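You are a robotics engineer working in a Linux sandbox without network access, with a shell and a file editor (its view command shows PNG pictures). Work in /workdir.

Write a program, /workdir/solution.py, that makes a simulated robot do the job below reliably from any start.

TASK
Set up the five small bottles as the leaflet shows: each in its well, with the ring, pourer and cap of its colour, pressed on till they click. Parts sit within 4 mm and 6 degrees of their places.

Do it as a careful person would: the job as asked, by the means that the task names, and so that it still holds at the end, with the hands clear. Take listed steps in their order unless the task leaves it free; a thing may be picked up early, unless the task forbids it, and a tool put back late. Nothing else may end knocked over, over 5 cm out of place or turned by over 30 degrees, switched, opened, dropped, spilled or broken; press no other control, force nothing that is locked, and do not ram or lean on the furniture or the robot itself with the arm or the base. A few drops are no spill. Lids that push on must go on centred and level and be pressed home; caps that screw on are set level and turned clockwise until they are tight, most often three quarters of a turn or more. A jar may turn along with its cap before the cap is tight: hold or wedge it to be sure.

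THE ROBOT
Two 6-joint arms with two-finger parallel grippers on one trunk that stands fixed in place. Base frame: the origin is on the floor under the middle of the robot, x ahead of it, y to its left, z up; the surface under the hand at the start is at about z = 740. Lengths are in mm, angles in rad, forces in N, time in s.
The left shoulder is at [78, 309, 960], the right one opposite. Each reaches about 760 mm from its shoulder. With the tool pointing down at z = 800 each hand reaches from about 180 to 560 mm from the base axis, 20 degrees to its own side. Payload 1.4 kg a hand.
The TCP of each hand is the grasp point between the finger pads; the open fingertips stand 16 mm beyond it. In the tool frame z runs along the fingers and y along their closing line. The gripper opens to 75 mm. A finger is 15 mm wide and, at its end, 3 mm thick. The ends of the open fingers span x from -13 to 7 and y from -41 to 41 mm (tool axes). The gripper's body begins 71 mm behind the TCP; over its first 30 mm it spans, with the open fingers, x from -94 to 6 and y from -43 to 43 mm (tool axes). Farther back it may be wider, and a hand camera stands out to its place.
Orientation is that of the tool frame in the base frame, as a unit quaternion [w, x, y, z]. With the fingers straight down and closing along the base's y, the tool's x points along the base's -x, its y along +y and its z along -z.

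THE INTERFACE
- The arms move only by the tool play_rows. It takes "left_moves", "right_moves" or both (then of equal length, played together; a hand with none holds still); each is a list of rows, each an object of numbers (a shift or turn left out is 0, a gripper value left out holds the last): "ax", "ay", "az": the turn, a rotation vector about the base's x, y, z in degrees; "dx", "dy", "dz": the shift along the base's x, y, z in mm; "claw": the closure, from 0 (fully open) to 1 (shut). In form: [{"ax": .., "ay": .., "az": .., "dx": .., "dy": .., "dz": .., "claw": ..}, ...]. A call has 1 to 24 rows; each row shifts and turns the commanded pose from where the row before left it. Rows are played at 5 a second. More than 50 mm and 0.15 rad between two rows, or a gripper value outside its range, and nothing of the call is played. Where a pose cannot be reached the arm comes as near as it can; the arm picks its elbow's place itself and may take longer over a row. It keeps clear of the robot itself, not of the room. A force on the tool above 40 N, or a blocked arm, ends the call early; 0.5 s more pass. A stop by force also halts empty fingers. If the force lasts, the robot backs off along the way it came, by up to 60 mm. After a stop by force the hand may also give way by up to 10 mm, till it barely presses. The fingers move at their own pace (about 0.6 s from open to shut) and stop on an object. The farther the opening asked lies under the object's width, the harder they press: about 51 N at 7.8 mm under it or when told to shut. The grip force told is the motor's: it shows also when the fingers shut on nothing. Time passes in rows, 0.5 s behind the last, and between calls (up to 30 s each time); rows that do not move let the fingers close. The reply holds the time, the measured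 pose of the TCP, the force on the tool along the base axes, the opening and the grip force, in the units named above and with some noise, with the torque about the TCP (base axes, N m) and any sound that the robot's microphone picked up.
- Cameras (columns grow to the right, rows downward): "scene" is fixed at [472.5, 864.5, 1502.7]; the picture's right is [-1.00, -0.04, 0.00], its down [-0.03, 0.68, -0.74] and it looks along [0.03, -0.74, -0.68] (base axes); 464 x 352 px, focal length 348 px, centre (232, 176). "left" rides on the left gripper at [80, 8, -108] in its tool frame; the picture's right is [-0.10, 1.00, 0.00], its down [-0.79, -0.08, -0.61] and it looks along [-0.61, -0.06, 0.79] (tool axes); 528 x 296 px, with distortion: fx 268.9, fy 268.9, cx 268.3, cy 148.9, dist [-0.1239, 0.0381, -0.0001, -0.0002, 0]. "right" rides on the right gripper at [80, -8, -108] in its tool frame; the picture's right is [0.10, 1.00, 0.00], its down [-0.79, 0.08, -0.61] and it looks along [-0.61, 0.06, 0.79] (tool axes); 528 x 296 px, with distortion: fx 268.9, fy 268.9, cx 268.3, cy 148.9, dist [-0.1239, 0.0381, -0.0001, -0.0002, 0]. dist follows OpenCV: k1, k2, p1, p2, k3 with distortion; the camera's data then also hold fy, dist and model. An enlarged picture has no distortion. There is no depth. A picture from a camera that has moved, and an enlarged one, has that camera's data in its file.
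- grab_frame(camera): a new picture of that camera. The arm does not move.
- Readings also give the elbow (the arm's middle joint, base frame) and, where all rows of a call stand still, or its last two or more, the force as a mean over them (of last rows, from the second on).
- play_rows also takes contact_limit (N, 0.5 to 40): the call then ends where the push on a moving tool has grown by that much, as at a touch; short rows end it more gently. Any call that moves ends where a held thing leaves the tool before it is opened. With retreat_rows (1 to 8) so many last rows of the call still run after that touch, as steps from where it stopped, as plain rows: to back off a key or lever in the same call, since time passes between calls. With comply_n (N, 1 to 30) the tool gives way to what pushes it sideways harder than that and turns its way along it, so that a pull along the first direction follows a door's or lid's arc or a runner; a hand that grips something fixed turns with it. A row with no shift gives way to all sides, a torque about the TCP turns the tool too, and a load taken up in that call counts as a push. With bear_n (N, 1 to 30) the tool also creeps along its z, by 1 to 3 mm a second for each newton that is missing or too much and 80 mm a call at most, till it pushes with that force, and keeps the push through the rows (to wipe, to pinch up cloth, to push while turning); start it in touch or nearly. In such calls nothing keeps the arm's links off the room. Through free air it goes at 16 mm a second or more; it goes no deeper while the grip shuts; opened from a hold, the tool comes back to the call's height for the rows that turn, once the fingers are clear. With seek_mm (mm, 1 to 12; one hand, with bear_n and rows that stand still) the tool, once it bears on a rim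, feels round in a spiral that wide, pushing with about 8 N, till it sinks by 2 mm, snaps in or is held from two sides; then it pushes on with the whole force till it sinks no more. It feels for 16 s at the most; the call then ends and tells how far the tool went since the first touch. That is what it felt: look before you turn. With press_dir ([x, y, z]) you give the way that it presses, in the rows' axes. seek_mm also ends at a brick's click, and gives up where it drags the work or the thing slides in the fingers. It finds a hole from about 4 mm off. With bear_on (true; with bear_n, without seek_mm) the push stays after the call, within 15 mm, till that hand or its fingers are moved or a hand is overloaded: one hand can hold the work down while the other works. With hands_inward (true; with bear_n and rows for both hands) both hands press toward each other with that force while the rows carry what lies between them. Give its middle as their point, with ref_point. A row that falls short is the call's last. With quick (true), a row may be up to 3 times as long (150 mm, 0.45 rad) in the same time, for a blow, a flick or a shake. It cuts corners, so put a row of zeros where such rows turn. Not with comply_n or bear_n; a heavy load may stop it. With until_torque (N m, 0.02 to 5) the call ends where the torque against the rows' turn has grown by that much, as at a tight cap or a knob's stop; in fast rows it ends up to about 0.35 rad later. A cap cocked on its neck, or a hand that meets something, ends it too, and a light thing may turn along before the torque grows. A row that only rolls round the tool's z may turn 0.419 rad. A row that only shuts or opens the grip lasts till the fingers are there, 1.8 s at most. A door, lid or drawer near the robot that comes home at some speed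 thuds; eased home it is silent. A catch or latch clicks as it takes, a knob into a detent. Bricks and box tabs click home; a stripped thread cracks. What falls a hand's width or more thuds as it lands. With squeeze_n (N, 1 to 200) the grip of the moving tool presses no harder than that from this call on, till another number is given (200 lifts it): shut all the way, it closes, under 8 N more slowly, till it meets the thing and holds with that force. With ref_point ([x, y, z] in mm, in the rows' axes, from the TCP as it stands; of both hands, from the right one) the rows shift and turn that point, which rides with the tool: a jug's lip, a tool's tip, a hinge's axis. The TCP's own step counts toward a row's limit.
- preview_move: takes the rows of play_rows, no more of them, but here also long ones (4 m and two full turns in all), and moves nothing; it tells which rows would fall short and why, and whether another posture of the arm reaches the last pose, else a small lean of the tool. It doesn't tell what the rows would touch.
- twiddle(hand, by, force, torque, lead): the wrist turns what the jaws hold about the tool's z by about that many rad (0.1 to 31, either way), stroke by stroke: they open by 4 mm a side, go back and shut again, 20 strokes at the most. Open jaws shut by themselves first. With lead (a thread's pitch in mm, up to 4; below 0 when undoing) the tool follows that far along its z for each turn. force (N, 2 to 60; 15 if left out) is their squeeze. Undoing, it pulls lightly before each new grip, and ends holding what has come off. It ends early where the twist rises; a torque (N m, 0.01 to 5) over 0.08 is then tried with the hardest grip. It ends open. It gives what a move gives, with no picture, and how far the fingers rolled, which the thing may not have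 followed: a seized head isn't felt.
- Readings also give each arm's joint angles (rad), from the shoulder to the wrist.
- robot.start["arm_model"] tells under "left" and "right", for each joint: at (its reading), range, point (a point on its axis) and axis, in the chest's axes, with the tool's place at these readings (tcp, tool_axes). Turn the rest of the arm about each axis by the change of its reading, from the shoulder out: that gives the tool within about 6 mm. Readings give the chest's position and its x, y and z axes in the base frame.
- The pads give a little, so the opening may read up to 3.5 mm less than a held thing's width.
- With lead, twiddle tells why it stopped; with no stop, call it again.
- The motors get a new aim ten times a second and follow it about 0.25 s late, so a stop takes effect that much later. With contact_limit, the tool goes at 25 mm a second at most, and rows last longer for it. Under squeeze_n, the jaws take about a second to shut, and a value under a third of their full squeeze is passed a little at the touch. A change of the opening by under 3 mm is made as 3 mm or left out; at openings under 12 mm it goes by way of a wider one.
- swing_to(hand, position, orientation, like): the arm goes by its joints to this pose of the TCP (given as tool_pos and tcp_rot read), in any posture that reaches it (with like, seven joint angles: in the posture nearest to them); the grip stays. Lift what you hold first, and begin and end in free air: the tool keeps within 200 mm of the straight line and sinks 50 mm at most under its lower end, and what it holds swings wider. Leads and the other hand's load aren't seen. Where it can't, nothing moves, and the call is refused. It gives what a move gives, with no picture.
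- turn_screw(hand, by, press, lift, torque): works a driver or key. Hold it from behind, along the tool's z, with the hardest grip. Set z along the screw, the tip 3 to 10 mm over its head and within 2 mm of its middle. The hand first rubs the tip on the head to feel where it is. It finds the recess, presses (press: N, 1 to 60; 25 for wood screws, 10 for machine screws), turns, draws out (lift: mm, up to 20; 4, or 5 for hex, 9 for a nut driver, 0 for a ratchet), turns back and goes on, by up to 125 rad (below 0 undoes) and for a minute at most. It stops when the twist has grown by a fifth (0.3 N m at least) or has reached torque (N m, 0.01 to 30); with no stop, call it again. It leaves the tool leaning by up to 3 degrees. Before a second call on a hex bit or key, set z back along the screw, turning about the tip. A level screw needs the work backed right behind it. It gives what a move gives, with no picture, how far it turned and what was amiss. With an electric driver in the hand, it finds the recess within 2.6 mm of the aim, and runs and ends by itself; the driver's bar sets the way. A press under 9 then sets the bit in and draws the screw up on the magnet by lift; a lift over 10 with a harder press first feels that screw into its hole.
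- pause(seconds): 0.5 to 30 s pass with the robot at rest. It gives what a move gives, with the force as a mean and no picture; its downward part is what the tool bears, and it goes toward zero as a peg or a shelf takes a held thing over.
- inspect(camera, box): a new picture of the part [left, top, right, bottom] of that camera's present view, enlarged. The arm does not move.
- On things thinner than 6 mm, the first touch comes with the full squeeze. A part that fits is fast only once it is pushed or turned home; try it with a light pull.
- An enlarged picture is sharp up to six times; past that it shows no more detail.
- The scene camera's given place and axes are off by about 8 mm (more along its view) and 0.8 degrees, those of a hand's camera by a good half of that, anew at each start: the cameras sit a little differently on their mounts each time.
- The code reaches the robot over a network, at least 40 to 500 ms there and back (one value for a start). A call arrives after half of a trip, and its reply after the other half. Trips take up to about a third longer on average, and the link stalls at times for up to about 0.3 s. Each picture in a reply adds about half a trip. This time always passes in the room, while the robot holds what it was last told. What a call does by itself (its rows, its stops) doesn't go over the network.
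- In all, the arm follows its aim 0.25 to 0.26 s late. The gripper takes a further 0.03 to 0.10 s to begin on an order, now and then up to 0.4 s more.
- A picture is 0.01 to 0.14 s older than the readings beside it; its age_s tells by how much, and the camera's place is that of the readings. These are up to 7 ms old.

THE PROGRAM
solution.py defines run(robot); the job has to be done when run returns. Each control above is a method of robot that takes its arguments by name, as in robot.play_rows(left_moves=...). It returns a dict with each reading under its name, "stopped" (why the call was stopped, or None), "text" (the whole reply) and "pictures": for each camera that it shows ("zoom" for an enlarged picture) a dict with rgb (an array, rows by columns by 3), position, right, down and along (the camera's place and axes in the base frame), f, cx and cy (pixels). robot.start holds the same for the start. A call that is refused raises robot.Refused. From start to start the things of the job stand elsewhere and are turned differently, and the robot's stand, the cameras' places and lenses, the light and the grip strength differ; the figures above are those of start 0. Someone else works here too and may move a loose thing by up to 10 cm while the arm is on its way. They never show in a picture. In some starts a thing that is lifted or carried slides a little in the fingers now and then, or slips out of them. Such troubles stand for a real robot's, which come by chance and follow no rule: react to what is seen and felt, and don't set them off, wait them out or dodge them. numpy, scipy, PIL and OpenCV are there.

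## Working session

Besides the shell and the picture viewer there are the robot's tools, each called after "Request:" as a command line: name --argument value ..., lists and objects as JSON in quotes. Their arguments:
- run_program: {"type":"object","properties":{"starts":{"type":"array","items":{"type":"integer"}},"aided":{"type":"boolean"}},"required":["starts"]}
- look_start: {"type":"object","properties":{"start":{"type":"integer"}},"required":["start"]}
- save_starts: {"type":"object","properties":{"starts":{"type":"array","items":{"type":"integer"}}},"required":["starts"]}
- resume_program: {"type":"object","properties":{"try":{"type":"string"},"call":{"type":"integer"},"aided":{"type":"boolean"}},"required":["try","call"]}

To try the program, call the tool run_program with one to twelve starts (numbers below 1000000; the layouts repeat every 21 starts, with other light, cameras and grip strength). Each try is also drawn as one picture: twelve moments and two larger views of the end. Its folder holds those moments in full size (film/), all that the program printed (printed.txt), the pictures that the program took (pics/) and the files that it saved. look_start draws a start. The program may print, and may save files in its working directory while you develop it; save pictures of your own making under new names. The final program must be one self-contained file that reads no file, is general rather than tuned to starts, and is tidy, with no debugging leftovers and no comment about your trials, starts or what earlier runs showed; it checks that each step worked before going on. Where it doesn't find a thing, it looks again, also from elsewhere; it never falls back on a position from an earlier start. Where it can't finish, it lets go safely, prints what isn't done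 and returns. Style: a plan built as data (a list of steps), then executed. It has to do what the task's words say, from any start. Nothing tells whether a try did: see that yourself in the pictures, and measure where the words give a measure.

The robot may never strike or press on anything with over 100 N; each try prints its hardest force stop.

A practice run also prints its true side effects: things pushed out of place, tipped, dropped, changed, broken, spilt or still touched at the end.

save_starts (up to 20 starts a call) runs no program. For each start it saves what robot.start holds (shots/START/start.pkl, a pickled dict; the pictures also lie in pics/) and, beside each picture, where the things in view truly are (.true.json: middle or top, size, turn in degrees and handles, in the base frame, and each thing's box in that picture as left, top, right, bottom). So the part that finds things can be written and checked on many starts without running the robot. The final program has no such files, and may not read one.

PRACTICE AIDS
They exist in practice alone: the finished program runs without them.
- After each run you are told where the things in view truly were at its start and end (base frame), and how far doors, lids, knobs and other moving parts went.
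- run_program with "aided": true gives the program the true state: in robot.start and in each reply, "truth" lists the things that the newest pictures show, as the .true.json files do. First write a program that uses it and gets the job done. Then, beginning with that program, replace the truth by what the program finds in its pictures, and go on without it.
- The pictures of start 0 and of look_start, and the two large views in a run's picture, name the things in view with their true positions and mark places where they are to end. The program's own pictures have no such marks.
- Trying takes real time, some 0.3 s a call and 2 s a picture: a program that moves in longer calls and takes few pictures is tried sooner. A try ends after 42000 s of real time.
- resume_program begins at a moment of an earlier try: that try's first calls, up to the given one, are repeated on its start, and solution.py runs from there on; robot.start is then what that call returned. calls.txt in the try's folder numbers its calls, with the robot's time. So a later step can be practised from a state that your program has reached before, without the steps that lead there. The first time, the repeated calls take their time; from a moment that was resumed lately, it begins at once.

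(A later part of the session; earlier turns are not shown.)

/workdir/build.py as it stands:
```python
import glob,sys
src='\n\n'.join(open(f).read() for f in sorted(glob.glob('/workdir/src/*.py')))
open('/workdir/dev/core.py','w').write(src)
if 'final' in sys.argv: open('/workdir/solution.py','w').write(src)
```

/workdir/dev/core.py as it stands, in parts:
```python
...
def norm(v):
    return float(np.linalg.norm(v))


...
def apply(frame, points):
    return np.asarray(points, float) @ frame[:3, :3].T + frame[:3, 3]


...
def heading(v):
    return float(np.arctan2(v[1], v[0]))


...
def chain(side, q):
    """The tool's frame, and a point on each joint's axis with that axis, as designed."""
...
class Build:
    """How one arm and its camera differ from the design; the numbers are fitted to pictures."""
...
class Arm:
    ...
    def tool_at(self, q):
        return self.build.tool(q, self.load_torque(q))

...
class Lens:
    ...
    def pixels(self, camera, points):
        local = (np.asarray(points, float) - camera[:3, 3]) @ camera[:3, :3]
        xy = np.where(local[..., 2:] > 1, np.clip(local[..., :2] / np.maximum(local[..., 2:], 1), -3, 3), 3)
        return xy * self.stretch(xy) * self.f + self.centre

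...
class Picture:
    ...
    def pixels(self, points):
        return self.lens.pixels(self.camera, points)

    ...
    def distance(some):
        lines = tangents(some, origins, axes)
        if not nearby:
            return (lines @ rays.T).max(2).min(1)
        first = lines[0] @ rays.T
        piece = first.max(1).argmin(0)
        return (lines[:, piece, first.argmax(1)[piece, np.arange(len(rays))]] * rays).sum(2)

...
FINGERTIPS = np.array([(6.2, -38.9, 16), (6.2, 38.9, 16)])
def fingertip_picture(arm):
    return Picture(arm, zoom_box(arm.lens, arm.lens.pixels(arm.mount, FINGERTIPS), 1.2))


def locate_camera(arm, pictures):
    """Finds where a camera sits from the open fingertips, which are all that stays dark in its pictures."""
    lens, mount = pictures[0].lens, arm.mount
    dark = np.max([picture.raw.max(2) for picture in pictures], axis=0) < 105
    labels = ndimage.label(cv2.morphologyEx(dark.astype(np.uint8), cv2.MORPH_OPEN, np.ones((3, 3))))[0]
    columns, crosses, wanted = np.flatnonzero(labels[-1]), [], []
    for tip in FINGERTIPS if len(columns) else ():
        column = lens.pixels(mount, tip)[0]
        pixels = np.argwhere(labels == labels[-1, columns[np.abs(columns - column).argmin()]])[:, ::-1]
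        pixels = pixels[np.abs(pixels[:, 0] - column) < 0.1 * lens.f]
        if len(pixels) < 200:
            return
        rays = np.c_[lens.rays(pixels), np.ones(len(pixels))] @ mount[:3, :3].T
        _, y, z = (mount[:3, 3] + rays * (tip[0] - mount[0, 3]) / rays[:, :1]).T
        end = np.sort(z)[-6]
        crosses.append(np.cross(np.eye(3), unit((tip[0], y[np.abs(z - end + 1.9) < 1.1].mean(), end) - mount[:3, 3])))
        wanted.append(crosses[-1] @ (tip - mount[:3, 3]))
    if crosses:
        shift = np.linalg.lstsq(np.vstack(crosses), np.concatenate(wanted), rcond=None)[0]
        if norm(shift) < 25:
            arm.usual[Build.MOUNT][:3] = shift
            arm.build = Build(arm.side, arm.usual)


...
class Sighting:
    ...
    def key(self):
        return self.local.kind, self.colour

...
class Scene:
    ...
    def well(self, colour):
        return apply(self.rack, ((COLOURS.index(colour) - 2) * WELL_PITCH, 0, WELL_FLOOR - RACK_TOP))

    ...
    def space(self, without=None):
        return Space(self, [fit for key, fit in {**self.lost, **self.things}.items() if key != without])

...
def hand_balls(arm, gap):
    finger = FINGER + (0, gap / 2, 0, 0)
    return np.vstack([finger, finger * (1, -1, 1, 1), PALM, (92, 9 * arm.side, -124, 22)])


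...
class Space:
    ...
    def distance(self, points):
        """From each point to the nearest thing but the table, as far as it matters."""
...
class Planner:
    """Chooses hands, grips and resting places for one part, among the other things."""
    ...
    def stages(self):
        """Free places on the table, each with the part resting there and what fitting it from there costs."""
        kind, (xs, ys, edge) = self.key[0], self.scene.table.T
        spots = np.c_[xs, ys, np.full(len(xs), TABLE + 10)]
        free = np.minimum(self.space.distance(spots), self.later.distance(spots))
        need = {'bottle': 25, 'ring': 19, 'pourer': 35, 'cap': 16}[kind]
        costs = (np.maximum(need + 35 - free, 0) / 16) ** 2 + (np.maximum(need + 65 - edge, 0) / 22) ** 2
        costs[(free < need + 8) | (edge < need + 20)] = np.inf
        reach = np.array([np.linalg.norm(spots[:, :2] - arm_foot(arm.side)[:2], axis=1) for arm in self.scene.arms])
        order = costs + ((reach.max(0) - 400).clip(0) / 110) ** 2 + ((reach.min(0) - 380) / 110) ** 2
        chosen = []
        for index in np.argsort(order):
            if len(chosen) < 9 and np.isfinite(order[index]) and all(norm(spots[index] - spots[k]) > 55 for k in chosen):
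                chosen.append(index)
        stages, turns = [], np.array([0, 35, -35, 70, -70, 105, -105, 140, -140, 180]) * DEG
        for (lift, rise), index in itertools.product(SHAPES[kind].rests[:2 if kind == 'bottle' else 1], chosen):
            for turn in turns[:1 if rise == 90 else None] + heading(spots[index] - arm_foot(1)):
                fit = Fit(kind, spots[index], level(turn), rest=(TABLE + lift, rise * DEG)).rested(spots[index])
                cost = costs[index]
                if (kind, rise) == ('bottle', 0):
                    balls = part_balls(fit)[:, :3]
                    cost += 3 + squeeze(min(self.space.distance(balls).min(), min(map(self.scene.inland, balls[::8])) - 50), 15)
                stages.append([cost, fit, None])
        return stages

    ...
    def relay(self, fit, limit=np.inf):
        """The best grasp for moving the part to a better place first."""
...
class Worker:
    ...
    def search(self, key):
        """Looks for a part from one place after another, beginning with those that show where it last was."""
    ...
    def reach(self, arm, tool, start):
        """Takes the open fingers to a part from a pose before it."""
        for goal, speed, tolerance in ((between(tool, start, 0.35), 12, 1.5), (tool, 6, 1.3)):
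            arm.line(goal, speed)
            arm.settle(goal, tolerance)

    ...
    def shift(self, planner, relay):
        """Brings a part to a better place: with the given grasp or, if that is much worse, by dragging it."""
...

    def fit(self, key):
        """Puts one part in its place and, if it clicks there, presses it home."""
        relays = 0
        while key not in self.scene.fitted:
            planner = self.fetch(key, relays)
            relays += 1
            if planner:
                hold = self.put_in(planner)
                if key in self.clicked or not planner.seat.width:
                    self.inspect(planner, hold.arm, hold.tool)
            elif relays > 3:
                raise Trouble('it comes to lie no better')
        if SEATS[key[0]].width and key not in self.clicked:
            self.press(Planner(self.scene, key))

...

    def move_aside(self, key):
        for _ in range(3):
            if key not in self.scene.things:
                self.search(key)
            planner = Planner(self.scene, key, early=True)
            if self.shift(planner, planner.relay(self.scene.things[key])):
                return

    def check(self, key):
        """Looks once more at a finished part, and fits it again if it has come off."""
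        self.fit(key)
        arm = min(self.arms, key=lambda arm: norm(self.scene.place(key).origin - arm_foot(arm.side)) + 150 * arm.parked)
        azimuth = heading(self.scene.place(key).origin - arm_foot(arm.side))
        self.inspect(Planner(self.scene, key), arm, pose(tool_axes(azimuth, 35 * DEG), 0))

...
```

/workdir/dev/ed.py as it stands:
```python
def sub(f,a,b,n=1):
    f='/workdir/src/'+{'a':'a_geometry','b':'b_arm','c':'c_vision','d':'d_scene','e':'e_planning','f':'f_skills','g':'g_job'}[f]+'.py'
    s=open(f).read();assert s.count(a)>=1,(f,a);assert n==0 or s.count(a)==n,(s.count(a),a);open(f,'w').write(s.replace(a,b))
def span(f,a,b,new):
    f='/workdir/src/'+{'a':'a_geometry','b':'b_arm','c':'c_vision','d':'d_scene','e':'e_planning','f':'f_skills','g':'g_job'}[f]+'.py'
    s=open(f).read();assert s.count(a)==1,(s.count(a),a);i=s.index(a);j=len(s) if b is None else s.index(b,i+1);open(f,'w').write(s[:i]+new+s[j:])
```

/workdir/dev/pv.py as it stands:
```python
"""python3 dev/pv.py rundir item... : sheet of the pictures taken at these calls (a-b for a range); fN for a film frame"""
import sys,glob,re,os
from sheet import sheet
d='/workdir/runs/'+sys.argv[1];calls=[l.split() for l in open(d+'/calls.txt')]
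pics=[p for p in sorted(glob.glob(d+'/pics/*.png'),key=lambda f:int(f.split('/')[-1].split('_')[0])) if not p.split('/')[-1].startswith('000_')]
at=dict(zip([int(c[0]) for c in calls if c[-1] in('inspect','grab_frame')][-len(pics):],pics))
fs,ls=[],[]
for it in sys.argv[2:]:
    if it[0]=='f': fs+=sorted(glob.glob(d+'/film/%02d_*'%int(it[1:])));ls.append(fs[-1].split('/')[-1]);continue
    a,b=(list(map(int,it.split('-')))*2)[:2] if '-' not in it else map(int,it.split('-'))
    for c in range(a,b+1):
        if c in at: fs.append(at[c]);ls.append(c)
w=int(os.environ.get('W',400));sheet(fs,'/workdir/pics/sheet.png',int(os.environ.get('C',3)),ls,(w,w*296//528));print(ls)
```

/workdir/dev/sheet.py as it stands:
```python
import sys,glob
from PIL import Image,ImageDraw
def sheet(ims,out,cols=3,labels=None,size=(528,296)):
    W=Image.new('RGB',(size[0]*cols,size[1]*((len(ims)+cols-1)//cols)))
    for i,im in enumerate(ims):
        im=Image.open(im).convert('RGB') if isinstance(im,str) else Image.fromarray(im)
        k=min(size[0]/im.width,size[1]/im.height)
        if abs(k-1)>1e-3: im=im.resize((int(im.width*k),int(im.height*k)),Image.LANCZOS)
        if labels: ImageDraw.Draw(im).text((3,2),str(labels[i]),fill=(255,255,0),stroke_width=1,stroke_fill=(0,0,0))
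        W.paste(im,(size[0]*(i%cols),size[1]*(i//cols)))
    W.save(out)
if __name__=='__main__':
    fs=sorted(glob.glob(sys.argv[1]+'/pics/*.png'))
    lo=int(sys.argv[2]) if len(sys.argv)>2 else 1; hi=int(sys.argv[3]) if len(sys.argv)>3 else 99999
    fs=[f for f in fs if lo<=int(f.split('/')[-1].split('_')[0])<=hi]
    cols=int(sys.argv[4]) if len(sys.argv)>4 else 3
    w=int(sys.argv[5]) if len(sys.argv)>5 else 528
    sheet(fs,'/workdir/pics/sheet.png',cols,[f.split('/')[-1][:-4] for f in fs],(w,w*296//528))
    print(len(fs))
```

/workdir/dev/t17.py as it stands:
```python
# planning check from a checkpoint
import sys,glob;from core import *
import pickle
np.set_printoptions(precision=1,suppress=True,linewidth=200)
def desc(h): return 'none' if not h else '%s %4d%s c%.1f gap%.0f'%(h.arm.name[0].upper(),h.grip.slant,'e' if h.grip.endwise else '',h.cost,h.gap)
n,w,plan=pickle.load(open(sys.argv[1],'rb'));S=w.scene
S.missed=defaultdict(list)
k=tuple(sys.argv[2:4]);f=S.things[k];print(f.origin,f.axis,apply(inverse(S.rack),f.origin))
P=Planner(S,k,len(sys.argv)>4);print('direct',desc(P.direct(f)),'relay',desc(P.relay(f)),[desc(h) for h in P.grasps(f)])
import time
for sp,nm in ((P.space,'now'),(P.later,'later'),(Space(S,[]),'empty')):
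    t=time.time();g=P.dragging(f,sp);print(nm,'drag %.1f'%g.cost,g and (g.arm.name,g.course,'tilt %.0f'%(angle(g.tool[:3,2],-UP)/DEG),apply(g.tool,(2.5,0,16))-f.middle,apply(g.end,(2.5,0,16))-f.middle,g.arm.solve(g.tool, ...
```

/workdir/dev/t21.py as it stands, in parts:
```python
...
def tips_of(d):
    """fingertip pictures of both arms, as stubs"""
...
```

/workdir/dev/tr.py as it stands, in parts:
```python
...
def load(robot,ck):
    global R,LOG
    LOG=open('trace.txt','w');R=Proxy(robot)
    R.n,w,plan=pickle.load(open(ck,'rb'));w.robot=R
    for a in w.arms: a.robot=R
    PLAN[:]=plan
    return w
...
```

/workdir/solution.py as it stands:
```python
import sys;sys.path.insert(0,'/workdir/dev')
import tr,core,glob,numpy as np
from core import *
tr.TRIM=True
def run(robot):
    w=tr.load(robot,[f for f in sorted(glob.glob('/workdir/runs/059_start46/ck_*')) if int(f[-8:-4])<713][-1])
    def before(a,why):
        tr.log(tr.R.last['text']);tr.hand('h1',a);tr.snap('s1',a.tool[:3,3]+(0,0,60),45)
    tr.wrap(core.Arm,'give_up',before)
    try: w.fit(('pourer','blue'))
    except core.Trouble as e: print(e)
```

View /workdir/pics/sheet.png

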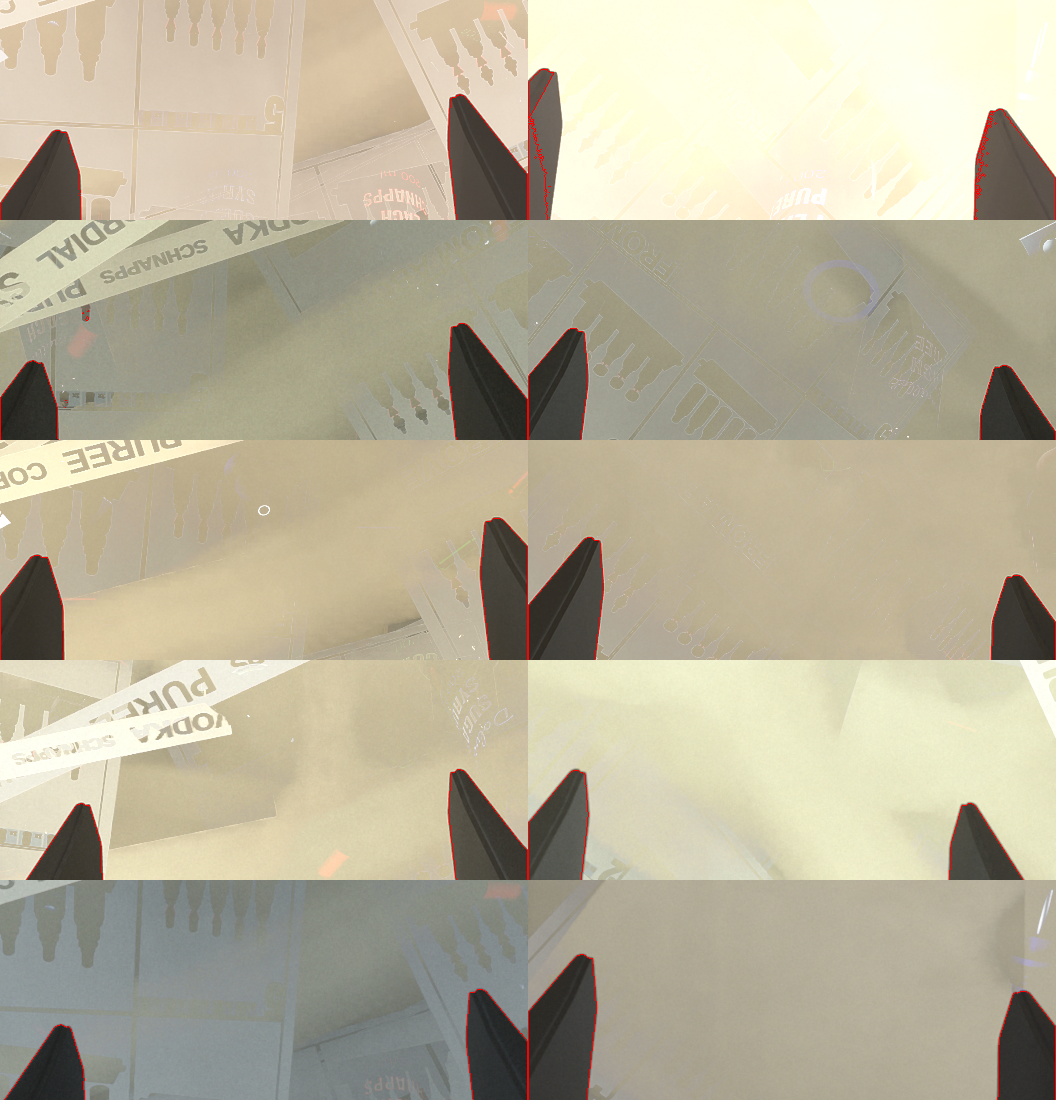

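```bash
cd /workdir; for s in 49 52 53; do echo == $s; grep -E "pick \(|reached|met something q|settle from|picked" runs/059_start$s/trace.txt | cut -c1-150 | awk '/pick \(/{printf "\n%s",$0; next}{ $1="";$2=""; printf " |%s",$0}' | cut -c1-260 | grep -v bottle | tail -32; done
```

```text
== 49

 325   443 pick ('ring', 'orange') left 30 c0.9 gap55 
 332   451 pick ('ring', 'orange') left 30 c0.9 gap55  |  reached err [-0. -0.2 0.4] turn 0.2 |  picked gap 37.0 ring [ 5.8 0.1 18. ] ax [-50 0 -86] mis 0.08 cov 73
 364   495 pick ('ring', 'red') left 30 c0.9 gap55  |  reached err [ 0.4 -0.6 -0.4] turn 0.5 |  picked gap 35.8 ring [ 6.7 0.5 18.7] ax [-51 0 -86] mis 0.02 cov 85
 388   526 pick ('ring', 'red') left 40 c0.9 gap55  |  reached err [ 0.4 0.7 -0.1] turn 0.2 |  picked gap 35.8 ring [ 7.7 0.2 17.9] ax [-64 0 -76] mis 0.06 cov 78
 419   574 pick ('ring', 'purple') left 30 c1.0 gap55  |  reached err [ 1. -0.2 0.5] turn 0.4 |  picked gap 37.0 ring [ 5.7 0.1 17.6] ax [-50 0 -86] mis 0.16 cov 41
 450   618 pick ('ring', 'green') left 30 c0.9 gap55  |  reached err [ 0.2 -0.2 -0.5] turn 0.3 |  picked gap 37.0 ring [ 6.7 0. 19. ] ax [-50 0 -86] mis 0.04 cov 77
 480   662 pick ('ring', 'blue') right 30 c0.9 gap55  |  reached err [-0.3 -0.3 -0.6] turn 0.4 |  picked gap 36.8 ring [ 6.7 -0.2 19.3] ax [-51 0 -86] mis 0.07 cov 82
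 513   711 pick ('pourer', 'orange') right 128 c2.2 gap40 relay |  reached err [ 0.8 0.1 -0.1] turn 0.3 |  picked gap 20.8 pourer [14.3 0. 0.6] ax [-79 0 62] mis 1.00 cov 0
 533   748 pick ('pourer', 'orange') left 81 c0.6 gap40  |  reached err [ 0.7 -0.3 -0.2] turn 0.3 |  picked gap 20.6 pourer [14.9 0.2 9.6] ax [-99 1 -14] mis 0.04 cov 88 |  reached err [-0. -0.9 0.2] turn 0.3
 581   825 pick ('pourer', 'red') right 81 c0.3 gap40  |  reached err [ 0.1 0.2 -0.3] turn 0.2 |  picked gap 21.0 pourer [14.2 -0.5 9.2] ax [-99 -1 -13] mis 0.04 cov 87 |  reached err [ 0.4 0.5 -0.3] turn 0.1
 632   908 pick ('pourer', 'purple') right 90 c1.9 gap40  |  reached err [ 0.7 -0.2 -2.3] turn 0.5 |  picked gap 21.0 pourer [11.9 -0.3 9.1] ax [-100 0 2] mis 0.07 cov 57
 661   949 pick ('pourer', 'purple') right 128 c6.9 gap16 relay |  settle from [-5.3 -6.3 -6.6] |  give up met something q [ 53.4 36.2 106.9 19. 89. -6.6] tool [300.6 34.7 772.6] gap 15.8
 676   974 pick ('pourer', 'purple') right 108 c7.5 gap16 relay |  reached err [-0. -0.1 -0.6] turn 0.3 |  picked gap 8.3 pourer [23.7 0. 5. ] ax [-95 0 31] mis 1.00 cov 0
 706  1014 pick ('pourer', 'purple') right 81 c0.3 gap40  |  reached err [ 0.3 0.3 -0.1] turn 0.3 |  picked gap 20.6 pourer [14.5 -0.3 9.6] ax [-99 1 -13] mis 0.05 cov 87 |  reached err [-0.2 0.9 0.3] turn 0.2
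 755  1090 pick ('pourer', 'green') right 81 c0.4 gap40  |  reached err [-0.3 -0.1 0.3] turn 0.3 |  picked gap 20.8 pourer [15.3 -0.3 10. ] ax [-99 -1 -13] mis 0.06 cov 85 |  reached err [-0.2 -0.1 0.2] turn 0.1
 802  1171 pick ('pourer', 'blue') left 90 c2.1 gap33 
 808  1177 pick ('pourer', 'blue') right 81 c3.1 gap28  |  reached err [ 0.1 -0.3 0. ] turn 0.2 |  picked gap 20.6 pourer [15.9 -0.1 10.5] ax [-99 1 -13] mis 0.06 cov 44
 832  1217 pick ('pourer', 'blue') left 90 c2.6 gap40  |  reached err [-0.3 0.3 -0.2] turn 0.2 |  picked gap 20.6 pourer [13.9 -0.1 6.2] ax [-99 1 12] mis 0.19 cov 74
 855  1255 pick ('pourer', 'blue') left 81 c0.3 gap40  |  settle from [-1.1 3.3 -5.3] |  give up met something q [ 44. 53. 89. 56.1 111.8 -44.6] tool [369. 138. 763.6] gap 39.7
 871  1276 pick ('pourer', 'blue') left 81 c1.3 gap40  |  settle from [-0.3 3.7 -5.1] |  give up met something q [ 44. 53. 89. 56.2 111.8 -44.5] tool [368.6 138.4 763.6] gap 39.7
 887  1297 pick ('pourer', 'blue') left 90 c2.4 gap40  |  reached err [-0.1 -0.4 -0.3] turn 0.2 |  picked gap 20.6 pourer [13.4 0.3 7.1] ax [-100 -1 2] mis 0.05 cov 88 |  reached err [-0.5 0.6 0. ] turn 0.3
 937  1372 pick ('cap', 'orange') left 112 c1.1 gap35 relay |  reached err [0.8 0.3 1. ] turn 0.4 |  picked gap 17.3 cap [17.3 0. 4.3] ax [-93 0 37] mis 1.00 cov 0
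 960  1412 pick ('cap', 'orange') left 72 c0.3 gap35  |  reached err [0.7 0.4 0. ] turn 0.1 |  picked gap 15.5 cap [19.8 0.2 14.5] ax [-93 1 -37] mis 0.12 cov 44 |  reached err [ 0.8 -0.1 0.8] turn 0.3
1006  1479 pick ('cap', 'red') left -72 c1.2 gap35 relay |  reached err [ 0.9 -0.2 -0. ] turn 0.4 |  picked gap 16.8 cap [-19.3 -0. 17.2] ax [ 95 0 -30] mis 1.00 cov 0
1026  1511 pick ('cap', 'red') left 72 c0.5 gap35  |  reached err [ 0.1 -0.2 0.1] turn 0.1 |  picked gap 15.7 cap [19.1 0.3 16.7] ax [-93 1 -36] mis 0.12 cov 44 |  reached err [-0.1 0.9 0.1] turn 0.3
1072  1581 pick ('cap', 'purple') left 0e c1.0 gap49 relay |  reached err [-0.3 -0.1 -0.4] turn 0.2 |  picked gap 30.6 cap [ 0.5 -15.6 11.6] ax [ 0 100 0] mis 1.00 cov 0
1093  1611 pick ('cap', 'purple') right 82 c0.9 gap35  |  reached err [ 0.5 0.9 -1.4] turn 0.5 |  picked gap 16.2 cap [16.3 -0. 14.6] ax [-99 0 -15] mis 0.29 cov 39 |  reached err [0.5 0.7 0.9] turn 0.2
1150  1701 pick ('cap', 'green') left 82 c3.5 gap35  |  reached err [-2.1 -0.2 0.9] turn 0.4 |  picked gap 16.3 cap [20.6 -0. 13.8] ax [-99 -1 -13] mis 0.04 cov 56 |  reached err [-0.4 -0.1 -0.3] turn 0.5
1199  1775 pick ('cap', 'blue') left 0e c1.1 gap49 relay |  reached err [ 0.1 -0.7 0.3] turn 0.2 |  picked gap 30.6 cap [-1. 15.7 10.8] ax [ 0 -100 0] mis 1.00 cov 0
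1218  1810 pick ('cap', 'blue') left 72 c0.2 gap35  |  reached err [ 0.2 -0.8 -0.1] turn 0.2 |  picked gap 15.7 cap [16.8 0.1 16.5] ax [-96 0 -29] mis 0.18 cov 36 |  reached err [0.2 0.2 0.8] turn 0.3
== 52

 145   172 pick ('cap', 'green') left 0e c1.3 gap49 relay |  reached err [ 0.3 -0.1 0.2] turn 0.1 |  picked gap 30.4 cap [ 0.7 15.2 11.3] ax [ 0 -100 0] mis 1.00 cov 0
 163   234 pick ('cap', 'purple') left 0e c3.5 gap49 relay |  settle from [1.5 0.4 5.4] |  reached err [0.3 1. 0.4] turn 0.2 |  picked gap 31.4 cap [ 0.4 16.1 10.9] ax [ 0 -100 0] mis 1.00 cov 0
1789  2930 pick ('ring', 'orange') left 30 c1.2 gap55  |  reached err [-1. -0.1 -0.6] turn 0.4 |  picked gap 36.0 ring [ 6. -1.1 18.7] ax [-48 -4 -88] mis 0.32 cov 39
1820  2982 pick ('ring', 'purple') left 30 c0.9 gap55  |  reached err [ 0.1 0.7 -0.3] turn 0.4 |  picked gap 35.6 ring [ 6.2 0.2 18.2] ax [-51 0 -86] mis 0.06 cov 60
1848  3018 pick ('ring', 'purple') left 40 c1.0 gap55  |  reached err [ 0.4 -0.6 0.1] turn 0.2 |  picked gap 36.0 ring [ 7.7 -0. 17. ] ax [-64 0 -77] mis 1.00 cov 0
1883  3072 pick ('ring', 'green') left 30 c0.9 gap55  |  reached err [-0.6 -0.5 -0.1] turn 0.3 |  picked gap 36.0 ring [ 6.3 0.1 17.4] ax [-51 0 -86] mis 0.03 cov 67
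1907  3103 pick ('ring', 'green') left 40 c1.0 gap55  |  reached err [ 0.5 -0.9 0.3] turn 0.3 |  picked gap 36.0 ring [ 7. 0. 17.1] ax [-64 0 -77] mis 1.00 cov 0
1941  3158 pick ('ring', 'blue') left 30 c1.0 gap55  |  reached err [-0.9 -0.5 -0.4] turn 0.4 |  picked gap 36.6 ring [ 6.5 0.4 17.8] ax [-51 -1 -86] mis 0.02 cov 81
1965  3189 pick ('ring', 'blue') left 20 c1.1 gap55  |  reached err [1. 0.5 0.4] turn 0.2 |  picked gap 36.6 ring [ 3.1 0.1 18.4] ax [-36 0 -93] mis 0.01 cov 80
1997  3240 pick ('pourer', 'orange') left -108 c4.9 gap34 relay |  reached err [-0.6 0.5 -0.8] turn 0.2 |  picked gap 14.2 pourer [12.7 0. 17.6] ax [95 0 31] mis 1.00 cov 0
2016  3274 pick ('pourer', 'orange') left 128 c2.5 gap40 relay
2023  3282 pick ('pourer', 'orange') left -80 c1.7 gap34 relay |  reached err [-0.4 -0.6 -0.3] turn 0.4 |  picked gap 14.5 pourer [12.6 -0. 5.9] ax [ 98 0 -18] mis 1.00 cov 0
2045  3317 pick ('pourer', 'orange') left 81 c0.5 gap40  |  reached err [ 0.6 -0. -1. ] turn 0.5 |  picked gap 20.5 pourer [15.8 0.3 10.9] ax [-99 -1 -15] mis 0.05 cov 90 |  reached err [-1.3 -0.5 -0.7] turn 0.5
2100  3403 pick ('pourer', 'purple') left 40 c1.0 gap40 
2111  3416 pick ('pourer', 'green') right -108 c2.0 gap34 relay |  settle from [-4.3 -1.2 -3.3] |  reached err [-0.9 -0.3 1.2] turn 0.3 |  picked gap 14.5 pourer [13.6 0. 10.9] ax [95 0 31] mis 1.00 cov 0
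2135  3463 pick ('pourer', 'green') right 81 c0.5 gap40  |  reached err [-1.5 0.4 -1.8] turn 2.5 |  picked gap 20.5 pourer [16.2 0. 11.7] ax [-98 3 -18] mis 0.08 cov 92 |  reached err [0.1 0.7 0.8] turn 0.2
2196  3563 pick ('pourer', 'blue') left 128 c1.9 gap40 relay |  reached err [ 0.6 -1. 0.2] turn 0.4 |  picked gap 28.1 pourer [13.1 0. -0.2] ax [-79 0 61] mis 1.00 cov 0
2216  3596 pick ('pourer', 'blue') right 81 c0.2 gap40  |  reached err [-1.3 0.3 -2.6] turn 0.2 |  picked gap 20.5 pourer [16.9 0.3 11.3] ax [-99 -3 -13] mis 0.04 cov 91 |  reached err [-0.1 0.1 -1.1] turn 0.2
2273  3692 pick ('cap', 'orange') left -92 c1.3 gap35 relay |  reached err [0.5 0.3 0.9] turn 0.2 |  picked gap 17.2 cap [-19.3 -0. 7.7] ax [100 0 3] mis 1.00 cov 0
2296  3739 pick ('cap', 'orange') left 72 c0.4 gap35  |  reached err [-0.2 0.7 -0.7] turn 0.4 |  picked gap 15.5 cap [17.7 -0.1 16.2] ax [-95 -1 -33] mis 0.16 cov 53 |  reached err [-0.2 0.2 1.2] turn 0.3
2346  3821 pick ('cap', 'green') left 82 c0.4 gap35  |  reached err [-0.1 -0.2 0.5] turn 0.2 |  picked gap 15.5 cap [20.3 0.5 12.4] ax [-99 -1 -16] mis 0.03 cov 48 |  reached err [ 0.8 -0.7 -0.1] turn 0.2
2395  3899 pick ('cap', 'blue') left 0e c1.3 gap49 relay |  reached err [ 0.4 -0.1 -0.6] turn 0.1 |  picked gap 30.4 cap [-0.4 15.2 11.8] ax [ 0 -100 0] mis 1.00 cov 0
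2413  3930 pick ('cap', 'blue') left 82 c0.5 gap35  |  reached err [ 0.3 -0.3 -0.3] turn 0.2 |  picked gap 15.5 cap [21.6 0.7 12.9] ax [-99 -2 -17] mis 0.05 cov 48 |  reached err [ 0.3 -0.6 1.1] turn 0.1
== 53

 153   152 pick ('cap', 'orange') left 0e c3.9 gap49 relay |  reached err [-0.1 0.2 -0.6] turn 0.5 |  picked gap 30.6 cap [ 5.1 18.6 8.3] ax [ 1 -100 0] mis 1.00 cov 0
 379   506 pick ('ring', 'orange') left 30 c0.9 gap55 
 387   514 pick ('ring', 'orange') left 30 c0.9 gap55 
 394   518 pick ('ring', 'orange') left 30 c0.9 gap55  |  reached err [ 1.2 -0.3 0.4] turn 0.2 |  picked gap 36.4 ring [ 3.8 -0.2 18.5] ax [-50 1 -87] mis 0.15 cov 47
 446   584 pick ('ring', 'red') left 30 c1.2 gap55 
 659   897 pick ('ring', 'purple') left 48 c3.3 gap55 
 667   907 pick ('ring', 'purple') left 40 c1.9 gap55  |  settle from [-2.9 5. -7. ] |  give up met something q [ 5.9 39.5 107.7 41. 132.8 106.3] tool [411.2 345.8 764.1] gap 55.1
 683   927 pick ('ring', 'purple') left 20 c2.0 gap55 
 693   942 pick ('ring', 'purple') left 20 c3.8 gap55  |  settle from [ -0.6 -4.1 -15. ] |  give up met something q [ -13.1 32.7 108.6 43.8 71.8 -109.8] tool [403.9 365.8 784.1] gap 54.4
 707   961 pick ('ring', 'purple') left 30 c3.8 gap55  |  reached err [1. 0.6 0.3] turn 0.2 |  picked gap 36.7 ring [ 3.6 0.3 18.5] ax [-50 0 -86] mis 0.27 cov 40
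 728   994 pick ('ring', 'blue') left 20 c1.5 gap55 
 734   999 pick ('ring', 'blue') left 30 c1.0 gap55  |  reached err [-0.9 0.3 0.1] turn 0.3 |  picked gap 36.7 ring [ 5.3 0.1 17.7] ax [-51 0 -86] mis 0.08 cov 78
 788  1079 pick ('ring', 'orange') left -35 c8.2 gap55 relay |  reached err [-0.4 0.2 -0.5] turn 0.4 |  picked gap 36.0 ring [-5.8 0. 21.3] ax [ 57 0 -82] mis 1.00 cov 0
 812  1120 pick ('ring', 'orange') left 40 c0.9 gap55  |  reached err [-0.7 0.1 0.2] turn 0.5 |  picked gap 36.4 ring [ 8.2 0. 16.5] ax [-65 -1 -76] mis 0.19 cov 34
1061  1486 pick ('ring', 'purple') left 48 c1.3 gap55  |  reached err [-0.3 0.8 -0.2] turn 0.3 |  picked gap 36.0 ring [ 5. -0.3 25.1] ax [-76 0 -66] mis 0.15 cov 58
1301  1838 pick ('pourer', 'orange') right 128 c2.5 gap40 relay |  reached err [-1. -0.4 -0.2] turn 0.8 |  picked gap 20.9 pourer [15.1 -0. -0.3] ax [-79 0 61] mis 1.00 cov 0
1329  1884 pick ('pourer', 'orange') left 90 c1.3 gap40  |  reached err [-0.5 0.2 -0.3] turn 0.8 |  picked gap 20.9 pourer [15.3 -0.1 7.3] ax [-100 -1 3] mis 0.03 cov 87 |  reached err [-0.4 -0.3 -0.1] turn 0.3
1384  1969 pick ('pourer', 'purple') right 90 c3.9 gap40 
1393  1983 pick ('pourer', 'purple') right 108 c4.5 gap40 relay |  reached err [-0.2 -0.4 0. ] turn 0.6 |  picked gap 21.2 pourer [15.5 0. 7.6] ax [-95 0 32] mis 1.00 cov 0
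1421  2019 pick ('pourer', 'purple') right 90 c0.8 gap40  |  reached err [-0.7 -0.2 -0.7] turn 0.3 |  picked gap 20.9 pourer [13.1 0.5 6.7] ax [-100 -1 2] mis 0.05 cov 93 |  reached err [ 0.8 -0.1 0.2] turn 0.2
1468  2097 pick ('pourer', 'blue') right 81 c0.9 gap40  |  reached err [-0.1 0.2 -0.4] turn 0.2 |  picked gap 20.9 pourer [15.2 0.7 10.4] ax [-99 2 -15] mis 0.06 cov 94 |  reached err [-0.1 0.2 -0.5] turn 0.3
1520  2181 pick ('cap', 'orange') left 82 c0.5 gap35  |  reached err [ 0.1 0.2 -1. ] turn 0.2 |  picked gap 15.5 cap [19.4 -0. 13.7] ax [-99 0 -15] mis 0.06 cov 53 |  reached err [-0.8 -0.2 -0.6] turn 0.5
1570  2254 pick ('cap', 'purple') left -72 c2.0 gap35 relay |  reached err [-0.3 -0.8 0.5] turn 0.1 |  picked gap 16.6 cap [-17.7 -0. 16.8] ax [ 95 0 -31] mis 1.00 cov 0
1594  2289 pick ('cap', 'purple') left 72 c0.5 gap35  |  reached err [ 0.5 0.1 -0.2] turn 0.2 |  picked gap 15.5 cap [18.2 0.2 15.7] ax [-96 0 -30] mis 0.23 cov 35 |  reached err [-0.7 0.2 0.5] turn 0.3
```

```bash
cd /workdir/dev; ls ../runs/059_start49/ck_* | tr '\n' ' '; cat > t26.py <<'EOF'
import sys,glob;from core import *
import pickle
np.set_printoptions(precision=1,suppress=True,linewidth=200)
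n,w,plan=pickle.load(open(sys.argv[1],'rb'));S=w.scene;arm=w.arms[0 if sys.argv[2]=='left' else 1]
q=np.array(eval(sys.argv[3]))*DEG;gap=float(sys.argv[4]);sp=S.space(tuple(sys.argv[5:7]))
print('rack',S.rack[:2,3],heading(S.rack[:3,0])/DEG,'tool',arm.tool_at(q)[:3,3],arm.tool_at(q)[:3,:3])
balls=hand_balls(arm,gap)
_, (_, _, elbow, wrist, knuckle, _), axes = chain(arm.side, q + arm.build.numbers[Build.ZEROS])
motor = knuckle + 65 * arm.side * axes[4]
links = np.vstack([np.linspace(wrist, elbow, 5)[:4], motor, 0.6 * motor + 0.4 * wrist])
pts=np.vstack([apply(arm.tool_at(q), balls[:, :3]), apply(arm.build.base, links)]);radii=np.r_[balls[:, 3], 42, 38, 38, 38, 39, 34]
d=sp.distance(pts)-radii;t=pts[:,2]-TABLE-radii
for i in np.argsort(d)[:5]: print('thing',i,len(balls),pts[i],radii[i],'%.1f'%d[i])
for i in np.argsort(t)[:4]: print('table',i,pts[i],radii[i],'%.1f'%t[i])
print(arm.build.numbers[:6]/DEG,arm.build.numbers[10:13],arm.build.numbers[13:16]/DEG,arm.build.numbers[16:19],arm.build.numbers[19:]/DEG)
EOF
python3 t26.py ../runs/059_start49/ck_0887.pkl left "[44,53,89,56.1,111.8,-44.6]" 40 pourer blue; python3 pv.py 059_start49 857-880 | tail -3
```

```text
../runs/059_start49/ck_0158.pkl ../runs/059_start49/ck_0191.pkl ../runs/059_start49/ck_0226.pkl ../runs/059_start49/ck_0258.pkl ../runs/059_start49/ck_0291.pkl ../runs/059_start49/ck_0325.pkl ../runs/059_start49/ck_0364.pkl ../runs/059_start49/ck_0419.pkl ../runs/059_start49/ck_0450.pkl ../runs/059_start49/ck_0480.pkl ../runs/059_start49/ck_0513.pkl ../runs/059_start49/ck_0581.pkl ../runs/059_start49/ck_0632.pkl ../runs/059_start49/ck_0755.pkl ../runs/059_start49/ck_0802.pkl ../runs/059_start49/ck_0887.pkl ../runs/059_start49/ck_0937.pkl ../runs/059_start49/ck_1006.pkl ../runs/059_start49/ck_1072.pkl ../runs/059_start49/ck_1150.pkl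 ../runs/059_start49/ck_1199.pkl ../runs/059_start49/ck_1264.pkl ../runs/059_start49/ck_1268.pkl ../runs/059_start49/ck_1272.pkl ../runs/059_start49/ck_1276.pkl ../runs/059_start49/ck_1280.pkl rack [514.7 158.1] -104.52925457812825 tool [368.8 138.1 763.3] [[ 0.1  1.   0. ]
 [ 0.9 -0.1  0.5]
 [ 0.5 -0.  -0.9]]
thing 56 85 [333.1  43.1 783.6] 7.4206896551724135 10.1
thing 74 85 [321.2  27.8 789.9] 5.0 16.9
thing 63 85 [359.6  28.7 803. ] 15.0 20.0
thing 62 85 [331.7  31.1 803.3] 15.0 20.3
thing 89 85 [405.6 -20.1 875.1] 39.0 21.0
table 0 [390.9 141.6 749.7] 1.8231034482758632 7.9
table 31 [347.4 145.4 750.2] 1.8231034482758632 8.4
table 1 [391.2 144.5 751.2] 1.8231034482758632 9.4
table 32 [347.7 148.3 751.7] 1.8231034482758632 9.9
[-0.7  0.  -0.1  0.3 -1.2 -4.3] [ 3.9 -0.3 -2.4] [ 0.  -0.9  0.2] [-1.1  3.1  5.8] [-0.1  0.1  0.2]
[859, 862, 875, 878]
```

View /workdir/pics/sheet.png

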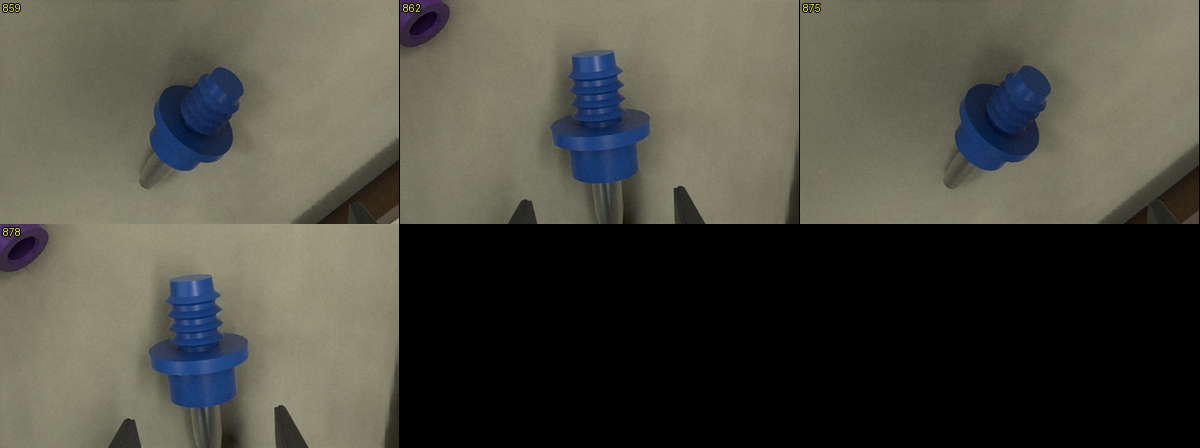

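```bash
cd /workdir/dev && cat > e1.py <<'EOF'
from ed import *
sub('c',"arm.lens.pixels(arm.mount, FINGERTIPS), 1.2))","arm.lens.pixels(arm.mount, FINGERTIPS), 1.4))")
sub('c',"    dark = np.max([picture.raw.max(2) for picture in pictures], axis=0) < 105\n","    light = np.max([picture.raw.max(2) for picture in pictures], axis=0)\n    dark = light < np.percentile(light, (4, 50)).mean()\n")
span('e',"        order = costs + ((reach.max(0)","        stages, turns","""        handy, shared = ((reach - 380) / 110) ** 2, ((reach.max(0) - 400).clip(0) / 110) ** 2
        chosen = []
        for count, order in ((7, costs + handy.min(0) + shared), (10, costs + handy[0]), (13, costs + handy[1])):
            for index in np.argsort(order):
                if len(chosen) < count and np.isfinite(order[index]) and all(norm(spots[index] - spots[k]) > 55 for k in chosen):
                    chosen.append(index)
""")
sub('f','''        relays = 0
        while key not in self.scene.fitted:
''','''        relays = 0
        while key not in self.scene.fitted:
            self.clear_place(key)
''')
sub('f','''    def fit(self, key):
''','''    def clear_place(self, key):
        """Takes out whatever loose part has got into a bottle's well."""
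        scene = self.scene
        for other, fit in list(scene.things.items()) if key[0] == 'bottle' else ():
            if other != key and other not in scene.fitted and norm((fit.middle - scene.well(key[1]))[:2]) < 36:
                self.move_aside(other)

    def fit(self, key):
''')
span('f',"    def move_aside(self, key):","    def check(self","""    def move_aside(self, key):
        for _ in range(3):
            if key not in self.scene.things:
                self.search(key)
            planner = Planner(self.scene, key, early=True)
            if self.shift(planner, planner.relay(self.scene.things[key])):
                return

""")
EOF
python3 e1.py; cd ..; python3 build.py; cd dev; cat > t27.py <<'EOF'
from t21 import *
for r in sys.argv[1:]:
    d='/workdir/runs/'+r;n,w,plan=pickle.load(open(sorted(glob.glob(d+'/ck_*'))[0],'rb'));T=tips_of(d);s=r
    for arm in w.arms:
        old=arm.usual[16:19].copy();arm.usual[16:19]=0;locate_camera(arm,T[arm.name]);s+='  %s %s'%(old,arm.usual[16:19]-old)
    print(s)
EOF
python3 t27.py $(cd ../runs; ls -d 059* 051*); for a in "../runs/059_start52/ck_0183.pkl pourer purple early" "../runs/059_start46/ck_0248.pkl bottle red" "../runs/059_start53/ck_0323.pkl bottle green"; do python3 t17.py $a | head -2; done
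```

```text
051_start32  [-3.3 -0.4 -9.8] [-0.  -0.   0.1]  [ 2.2 -3.2 -1.5] [-0. -0.  0.]
051_start34  [ 2.  -0.6 -2.4] [ 0.   0.  -0.1]  [ 0.4 -5.2  5. ] [ 0.   0.  -0.2]
051_start36  [ 9.6 -0.2 -9.6] [-0.  0.  0.]  [ 6.8  3.3 -4.2] [-0.1 -0.  -0.2]
051_start37  [3.  1.8 2.7] [-0.1 -0.   0. ]  [ 2.7  0.5 -4.9] [ 0.  -0.  -0.2]
051_start38  [-3.5  2.2  4. ] [ 0. -0. -0.]  [ 0.1 -2.4  2.7] [ 0.  -0.  -0.1]
051_start39  [3.3 2.  6.2] [-0.   0.  -0.1]  [-4.1 -0.6  6. ] [ 0.1 -0.  -0.1]
051_start40  [-5.9 -5.4  7.3] [ 0. -0. -0.]  [ 0.8 -1.8 -5. ] [ 0.   0.  -0.2]
051_start42  [-0.3 -1.7  6.3] [ 0.   0.  -0.1]  [-5.7  0.4 -2. ] [ 0.   0.  -0.2]
059_start46  [ 2.5  1.5 -3.8] [-0.1  0.1 -0.2]  [-7.4  5.6 15. ] [-1.7 -1.1 -6.6]
059_start48  [-0.7  1.7 -0.3] [-0.  0.  0.]  [2.4 2.2 2.8] [-0.1 -0.   0. ]
059_start49  [-1.1  3.3  5.7] [-0. -0.  0.]  [0.1 0.6 5.8] [ 0.   0.  -0.1]
059_start50  [ 2.   4.1 -1.5] [-0.  0. -0.]  [-3.6 -7.3 -1.2] [ 0.1 -0.  -0.2]
059_start52  [-8.9 -1.2 10.3] [-0.  0. -0.]  [-1.4 -2.   4.3] [-0.   0.  -0.1]
059_start53  [ 2.7 -3.4  1.9] [-0.  -0.  -0.1]  [-11.6  -1.4  10.4] [ 0. -0. -0.]
059_start55  [-2.3  3.   2. ] [0. 0. 0.]  [ 1.  -1.2 -4.1] [ 0.1 -0.1 -0.2]
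059_start56  [-1.9  1.7  4.8] [ 0.  0. -0.]  [0.1 0.1 2.4] [-0.  0. -0.]
[511.7 290.3 765.5] [-0. -0.  1.] [-63.6 -12.5  -0.5]
direct L   25 c1.0 gap40 relay L   40 c2.1 gap40 ['L   25 c1.0 gap40', 'L   40 c1.0 gap40']
[487.5 482.  765. ] [-0.9 -0.5  0. ] [-244.8 -101.6   -1. ]
direct none relay L  -90 c13.8 gap61 ['L  -90 c4.4 gap61']
[458.7 387.8 765. ] [-1.   0.2  0. ] [-172.7 -130.    -1. ]
direct none relay L  -90 c9.5 gap61 ['L  -90 c5.4 gap61']
```

```bash
cd /workdir; grep -h " rack .* lost" runs/0{48,51,52,59}*/trace.txt | sed 's/.*lost//' | sort | uniq -c
```

```text
      1  [('bottle', 'blue')]
      1  [('bottle', 'green')]
     28  []
```

```bash
cd /workdir; grep -l " rack .* lost \[(" runs/0{48,51,52,59}*/trace.txt | while read f; do echo $f; grep -A14 " rack .* lost" $f | cut -c1-170; grep -m3 -A3 "search" $f | cut -c1-170; done
```

```text
runs/048_start25/trace.txt
 152   130 rack [521.  219.7] -105.4885664742889 lost [('bottle', 'green')]
 152   130 ===== move_aside ('ring', 'green') real 146
 152   130 pick ('ring', 'green') left 40 c1.0 gap55 relay
 156   150  measure ring [647.4 351.2 740. ] ax [  0   0 100] mis 0.22 cov 93 was [647.6 353.7 740. ]
 159   153  last look [-6.1 53.2 80.6 10.3 87.8  0. ]
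 160   153     refind ring d [-1.1  0.1 -1. ] tilt 0.4 mis 0.01 cov 59
 164   158  reached err [ 0.5  0.1 -0.2] turn 0.3
 166   162  picked gap 35.4 ring [ 7.9  0.  17. ] ax [-64   0 -76] mis 1.00 cov 0
 166   162 put_down
 169   166     refind ring d [ 0.6 -0.6 -1.9] tilt 0.4 mis 0.10 cov 79
 174   173  left at ring [370. -95. 740.] ax [  0   0 100] mis 1.00 cov 0
 174   173 ===== fit ('bottle', 'orange') real 177
 174   173 pick ('bottle', 'orange') left 50 c0.0 gap42 
 178   178  measure bottle [ 266.8 -249.   740. ] ax [  0   0 100] mis 0.16 cov 214 was [ 264.8 -248.   740. ]
 181   181  last look [67.4 33.6 89.3 10.5 87.   0.6]
 277   304 search ('bottle', 'green')
 281   309  found bottle [636.6 712.6 740. ] ax [  0   0 100] mis 0.20 cov 211
 281   309 pick ('bottle', 'green') left 70 c0.7 gap42 
 285   314  measure bottle [638.8 715.2 740. ] ax [  0   0 100] mis 0.18 cov 198 was [636.6 712.6 740. ]
runs/052_start51/trace.txt
 157   124 rack [507.4 155.3] -104.9978406476647 lost [('bottle', 'blue')]
 157   124 ===== move_aside ('cap', 'red') real 248
 157   124 pick ('cap', 'red') left 0e c1.4 gap49 relay
 161   159  measure cap [615.1 290.7 749.3] ax [   8 -100   -3] mis 0.13 cov 88 was [618.4 292.3 749.3]
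 164   162  last look [ 3.1 53.  73.7 24.3 92.3  6.8]
 165   162     refind cap d [ 2.5 -0.1 -1.8] tilt 0.8 mis 0.06 cov 64
 171   168  reached err [ 0.3 -0.2 -0.1] turn 0.2
 172   169    shut 30.1
 173   171  picked gap 30.1 cap [ 0.4 15.7 11.3] ax [   0 -100    0] mis 1.00 cov 0
 173   171 put_down
 179   181  left at cap [291.7  99.6 749.3] ax [ 22 -98  -3] mis 1.00 cov 0
 179   181 ===== fit ('bottle', 'orange') real 280
 179   181 pick ('bottle', 'orange') left 80 c1.9 gap68 
 183   187  measure bottle [ 534.9 -283.8  740. ] ax [  0   0 100] mis 0.25 cov 179 was [ 535.5 -284.6  740. ]
 186   190  last look [ 50.7  71.5  44.2 -19.9  88.5   0.3]
 342   385 search ('bottle', 'blue')
 346   390  found bottle [538.1 555.2 740. ] ax [  0   0 100] mis 0.12 cov 209
 346   390 pick ('bottle', 'blue') left 50 c0.0 gap42 
 350   395  measure bottle [538.2 555.7 740. ] ax [  0   0 100] mis 0.02 cov 227 was [538.1 555.2 740. ]
```

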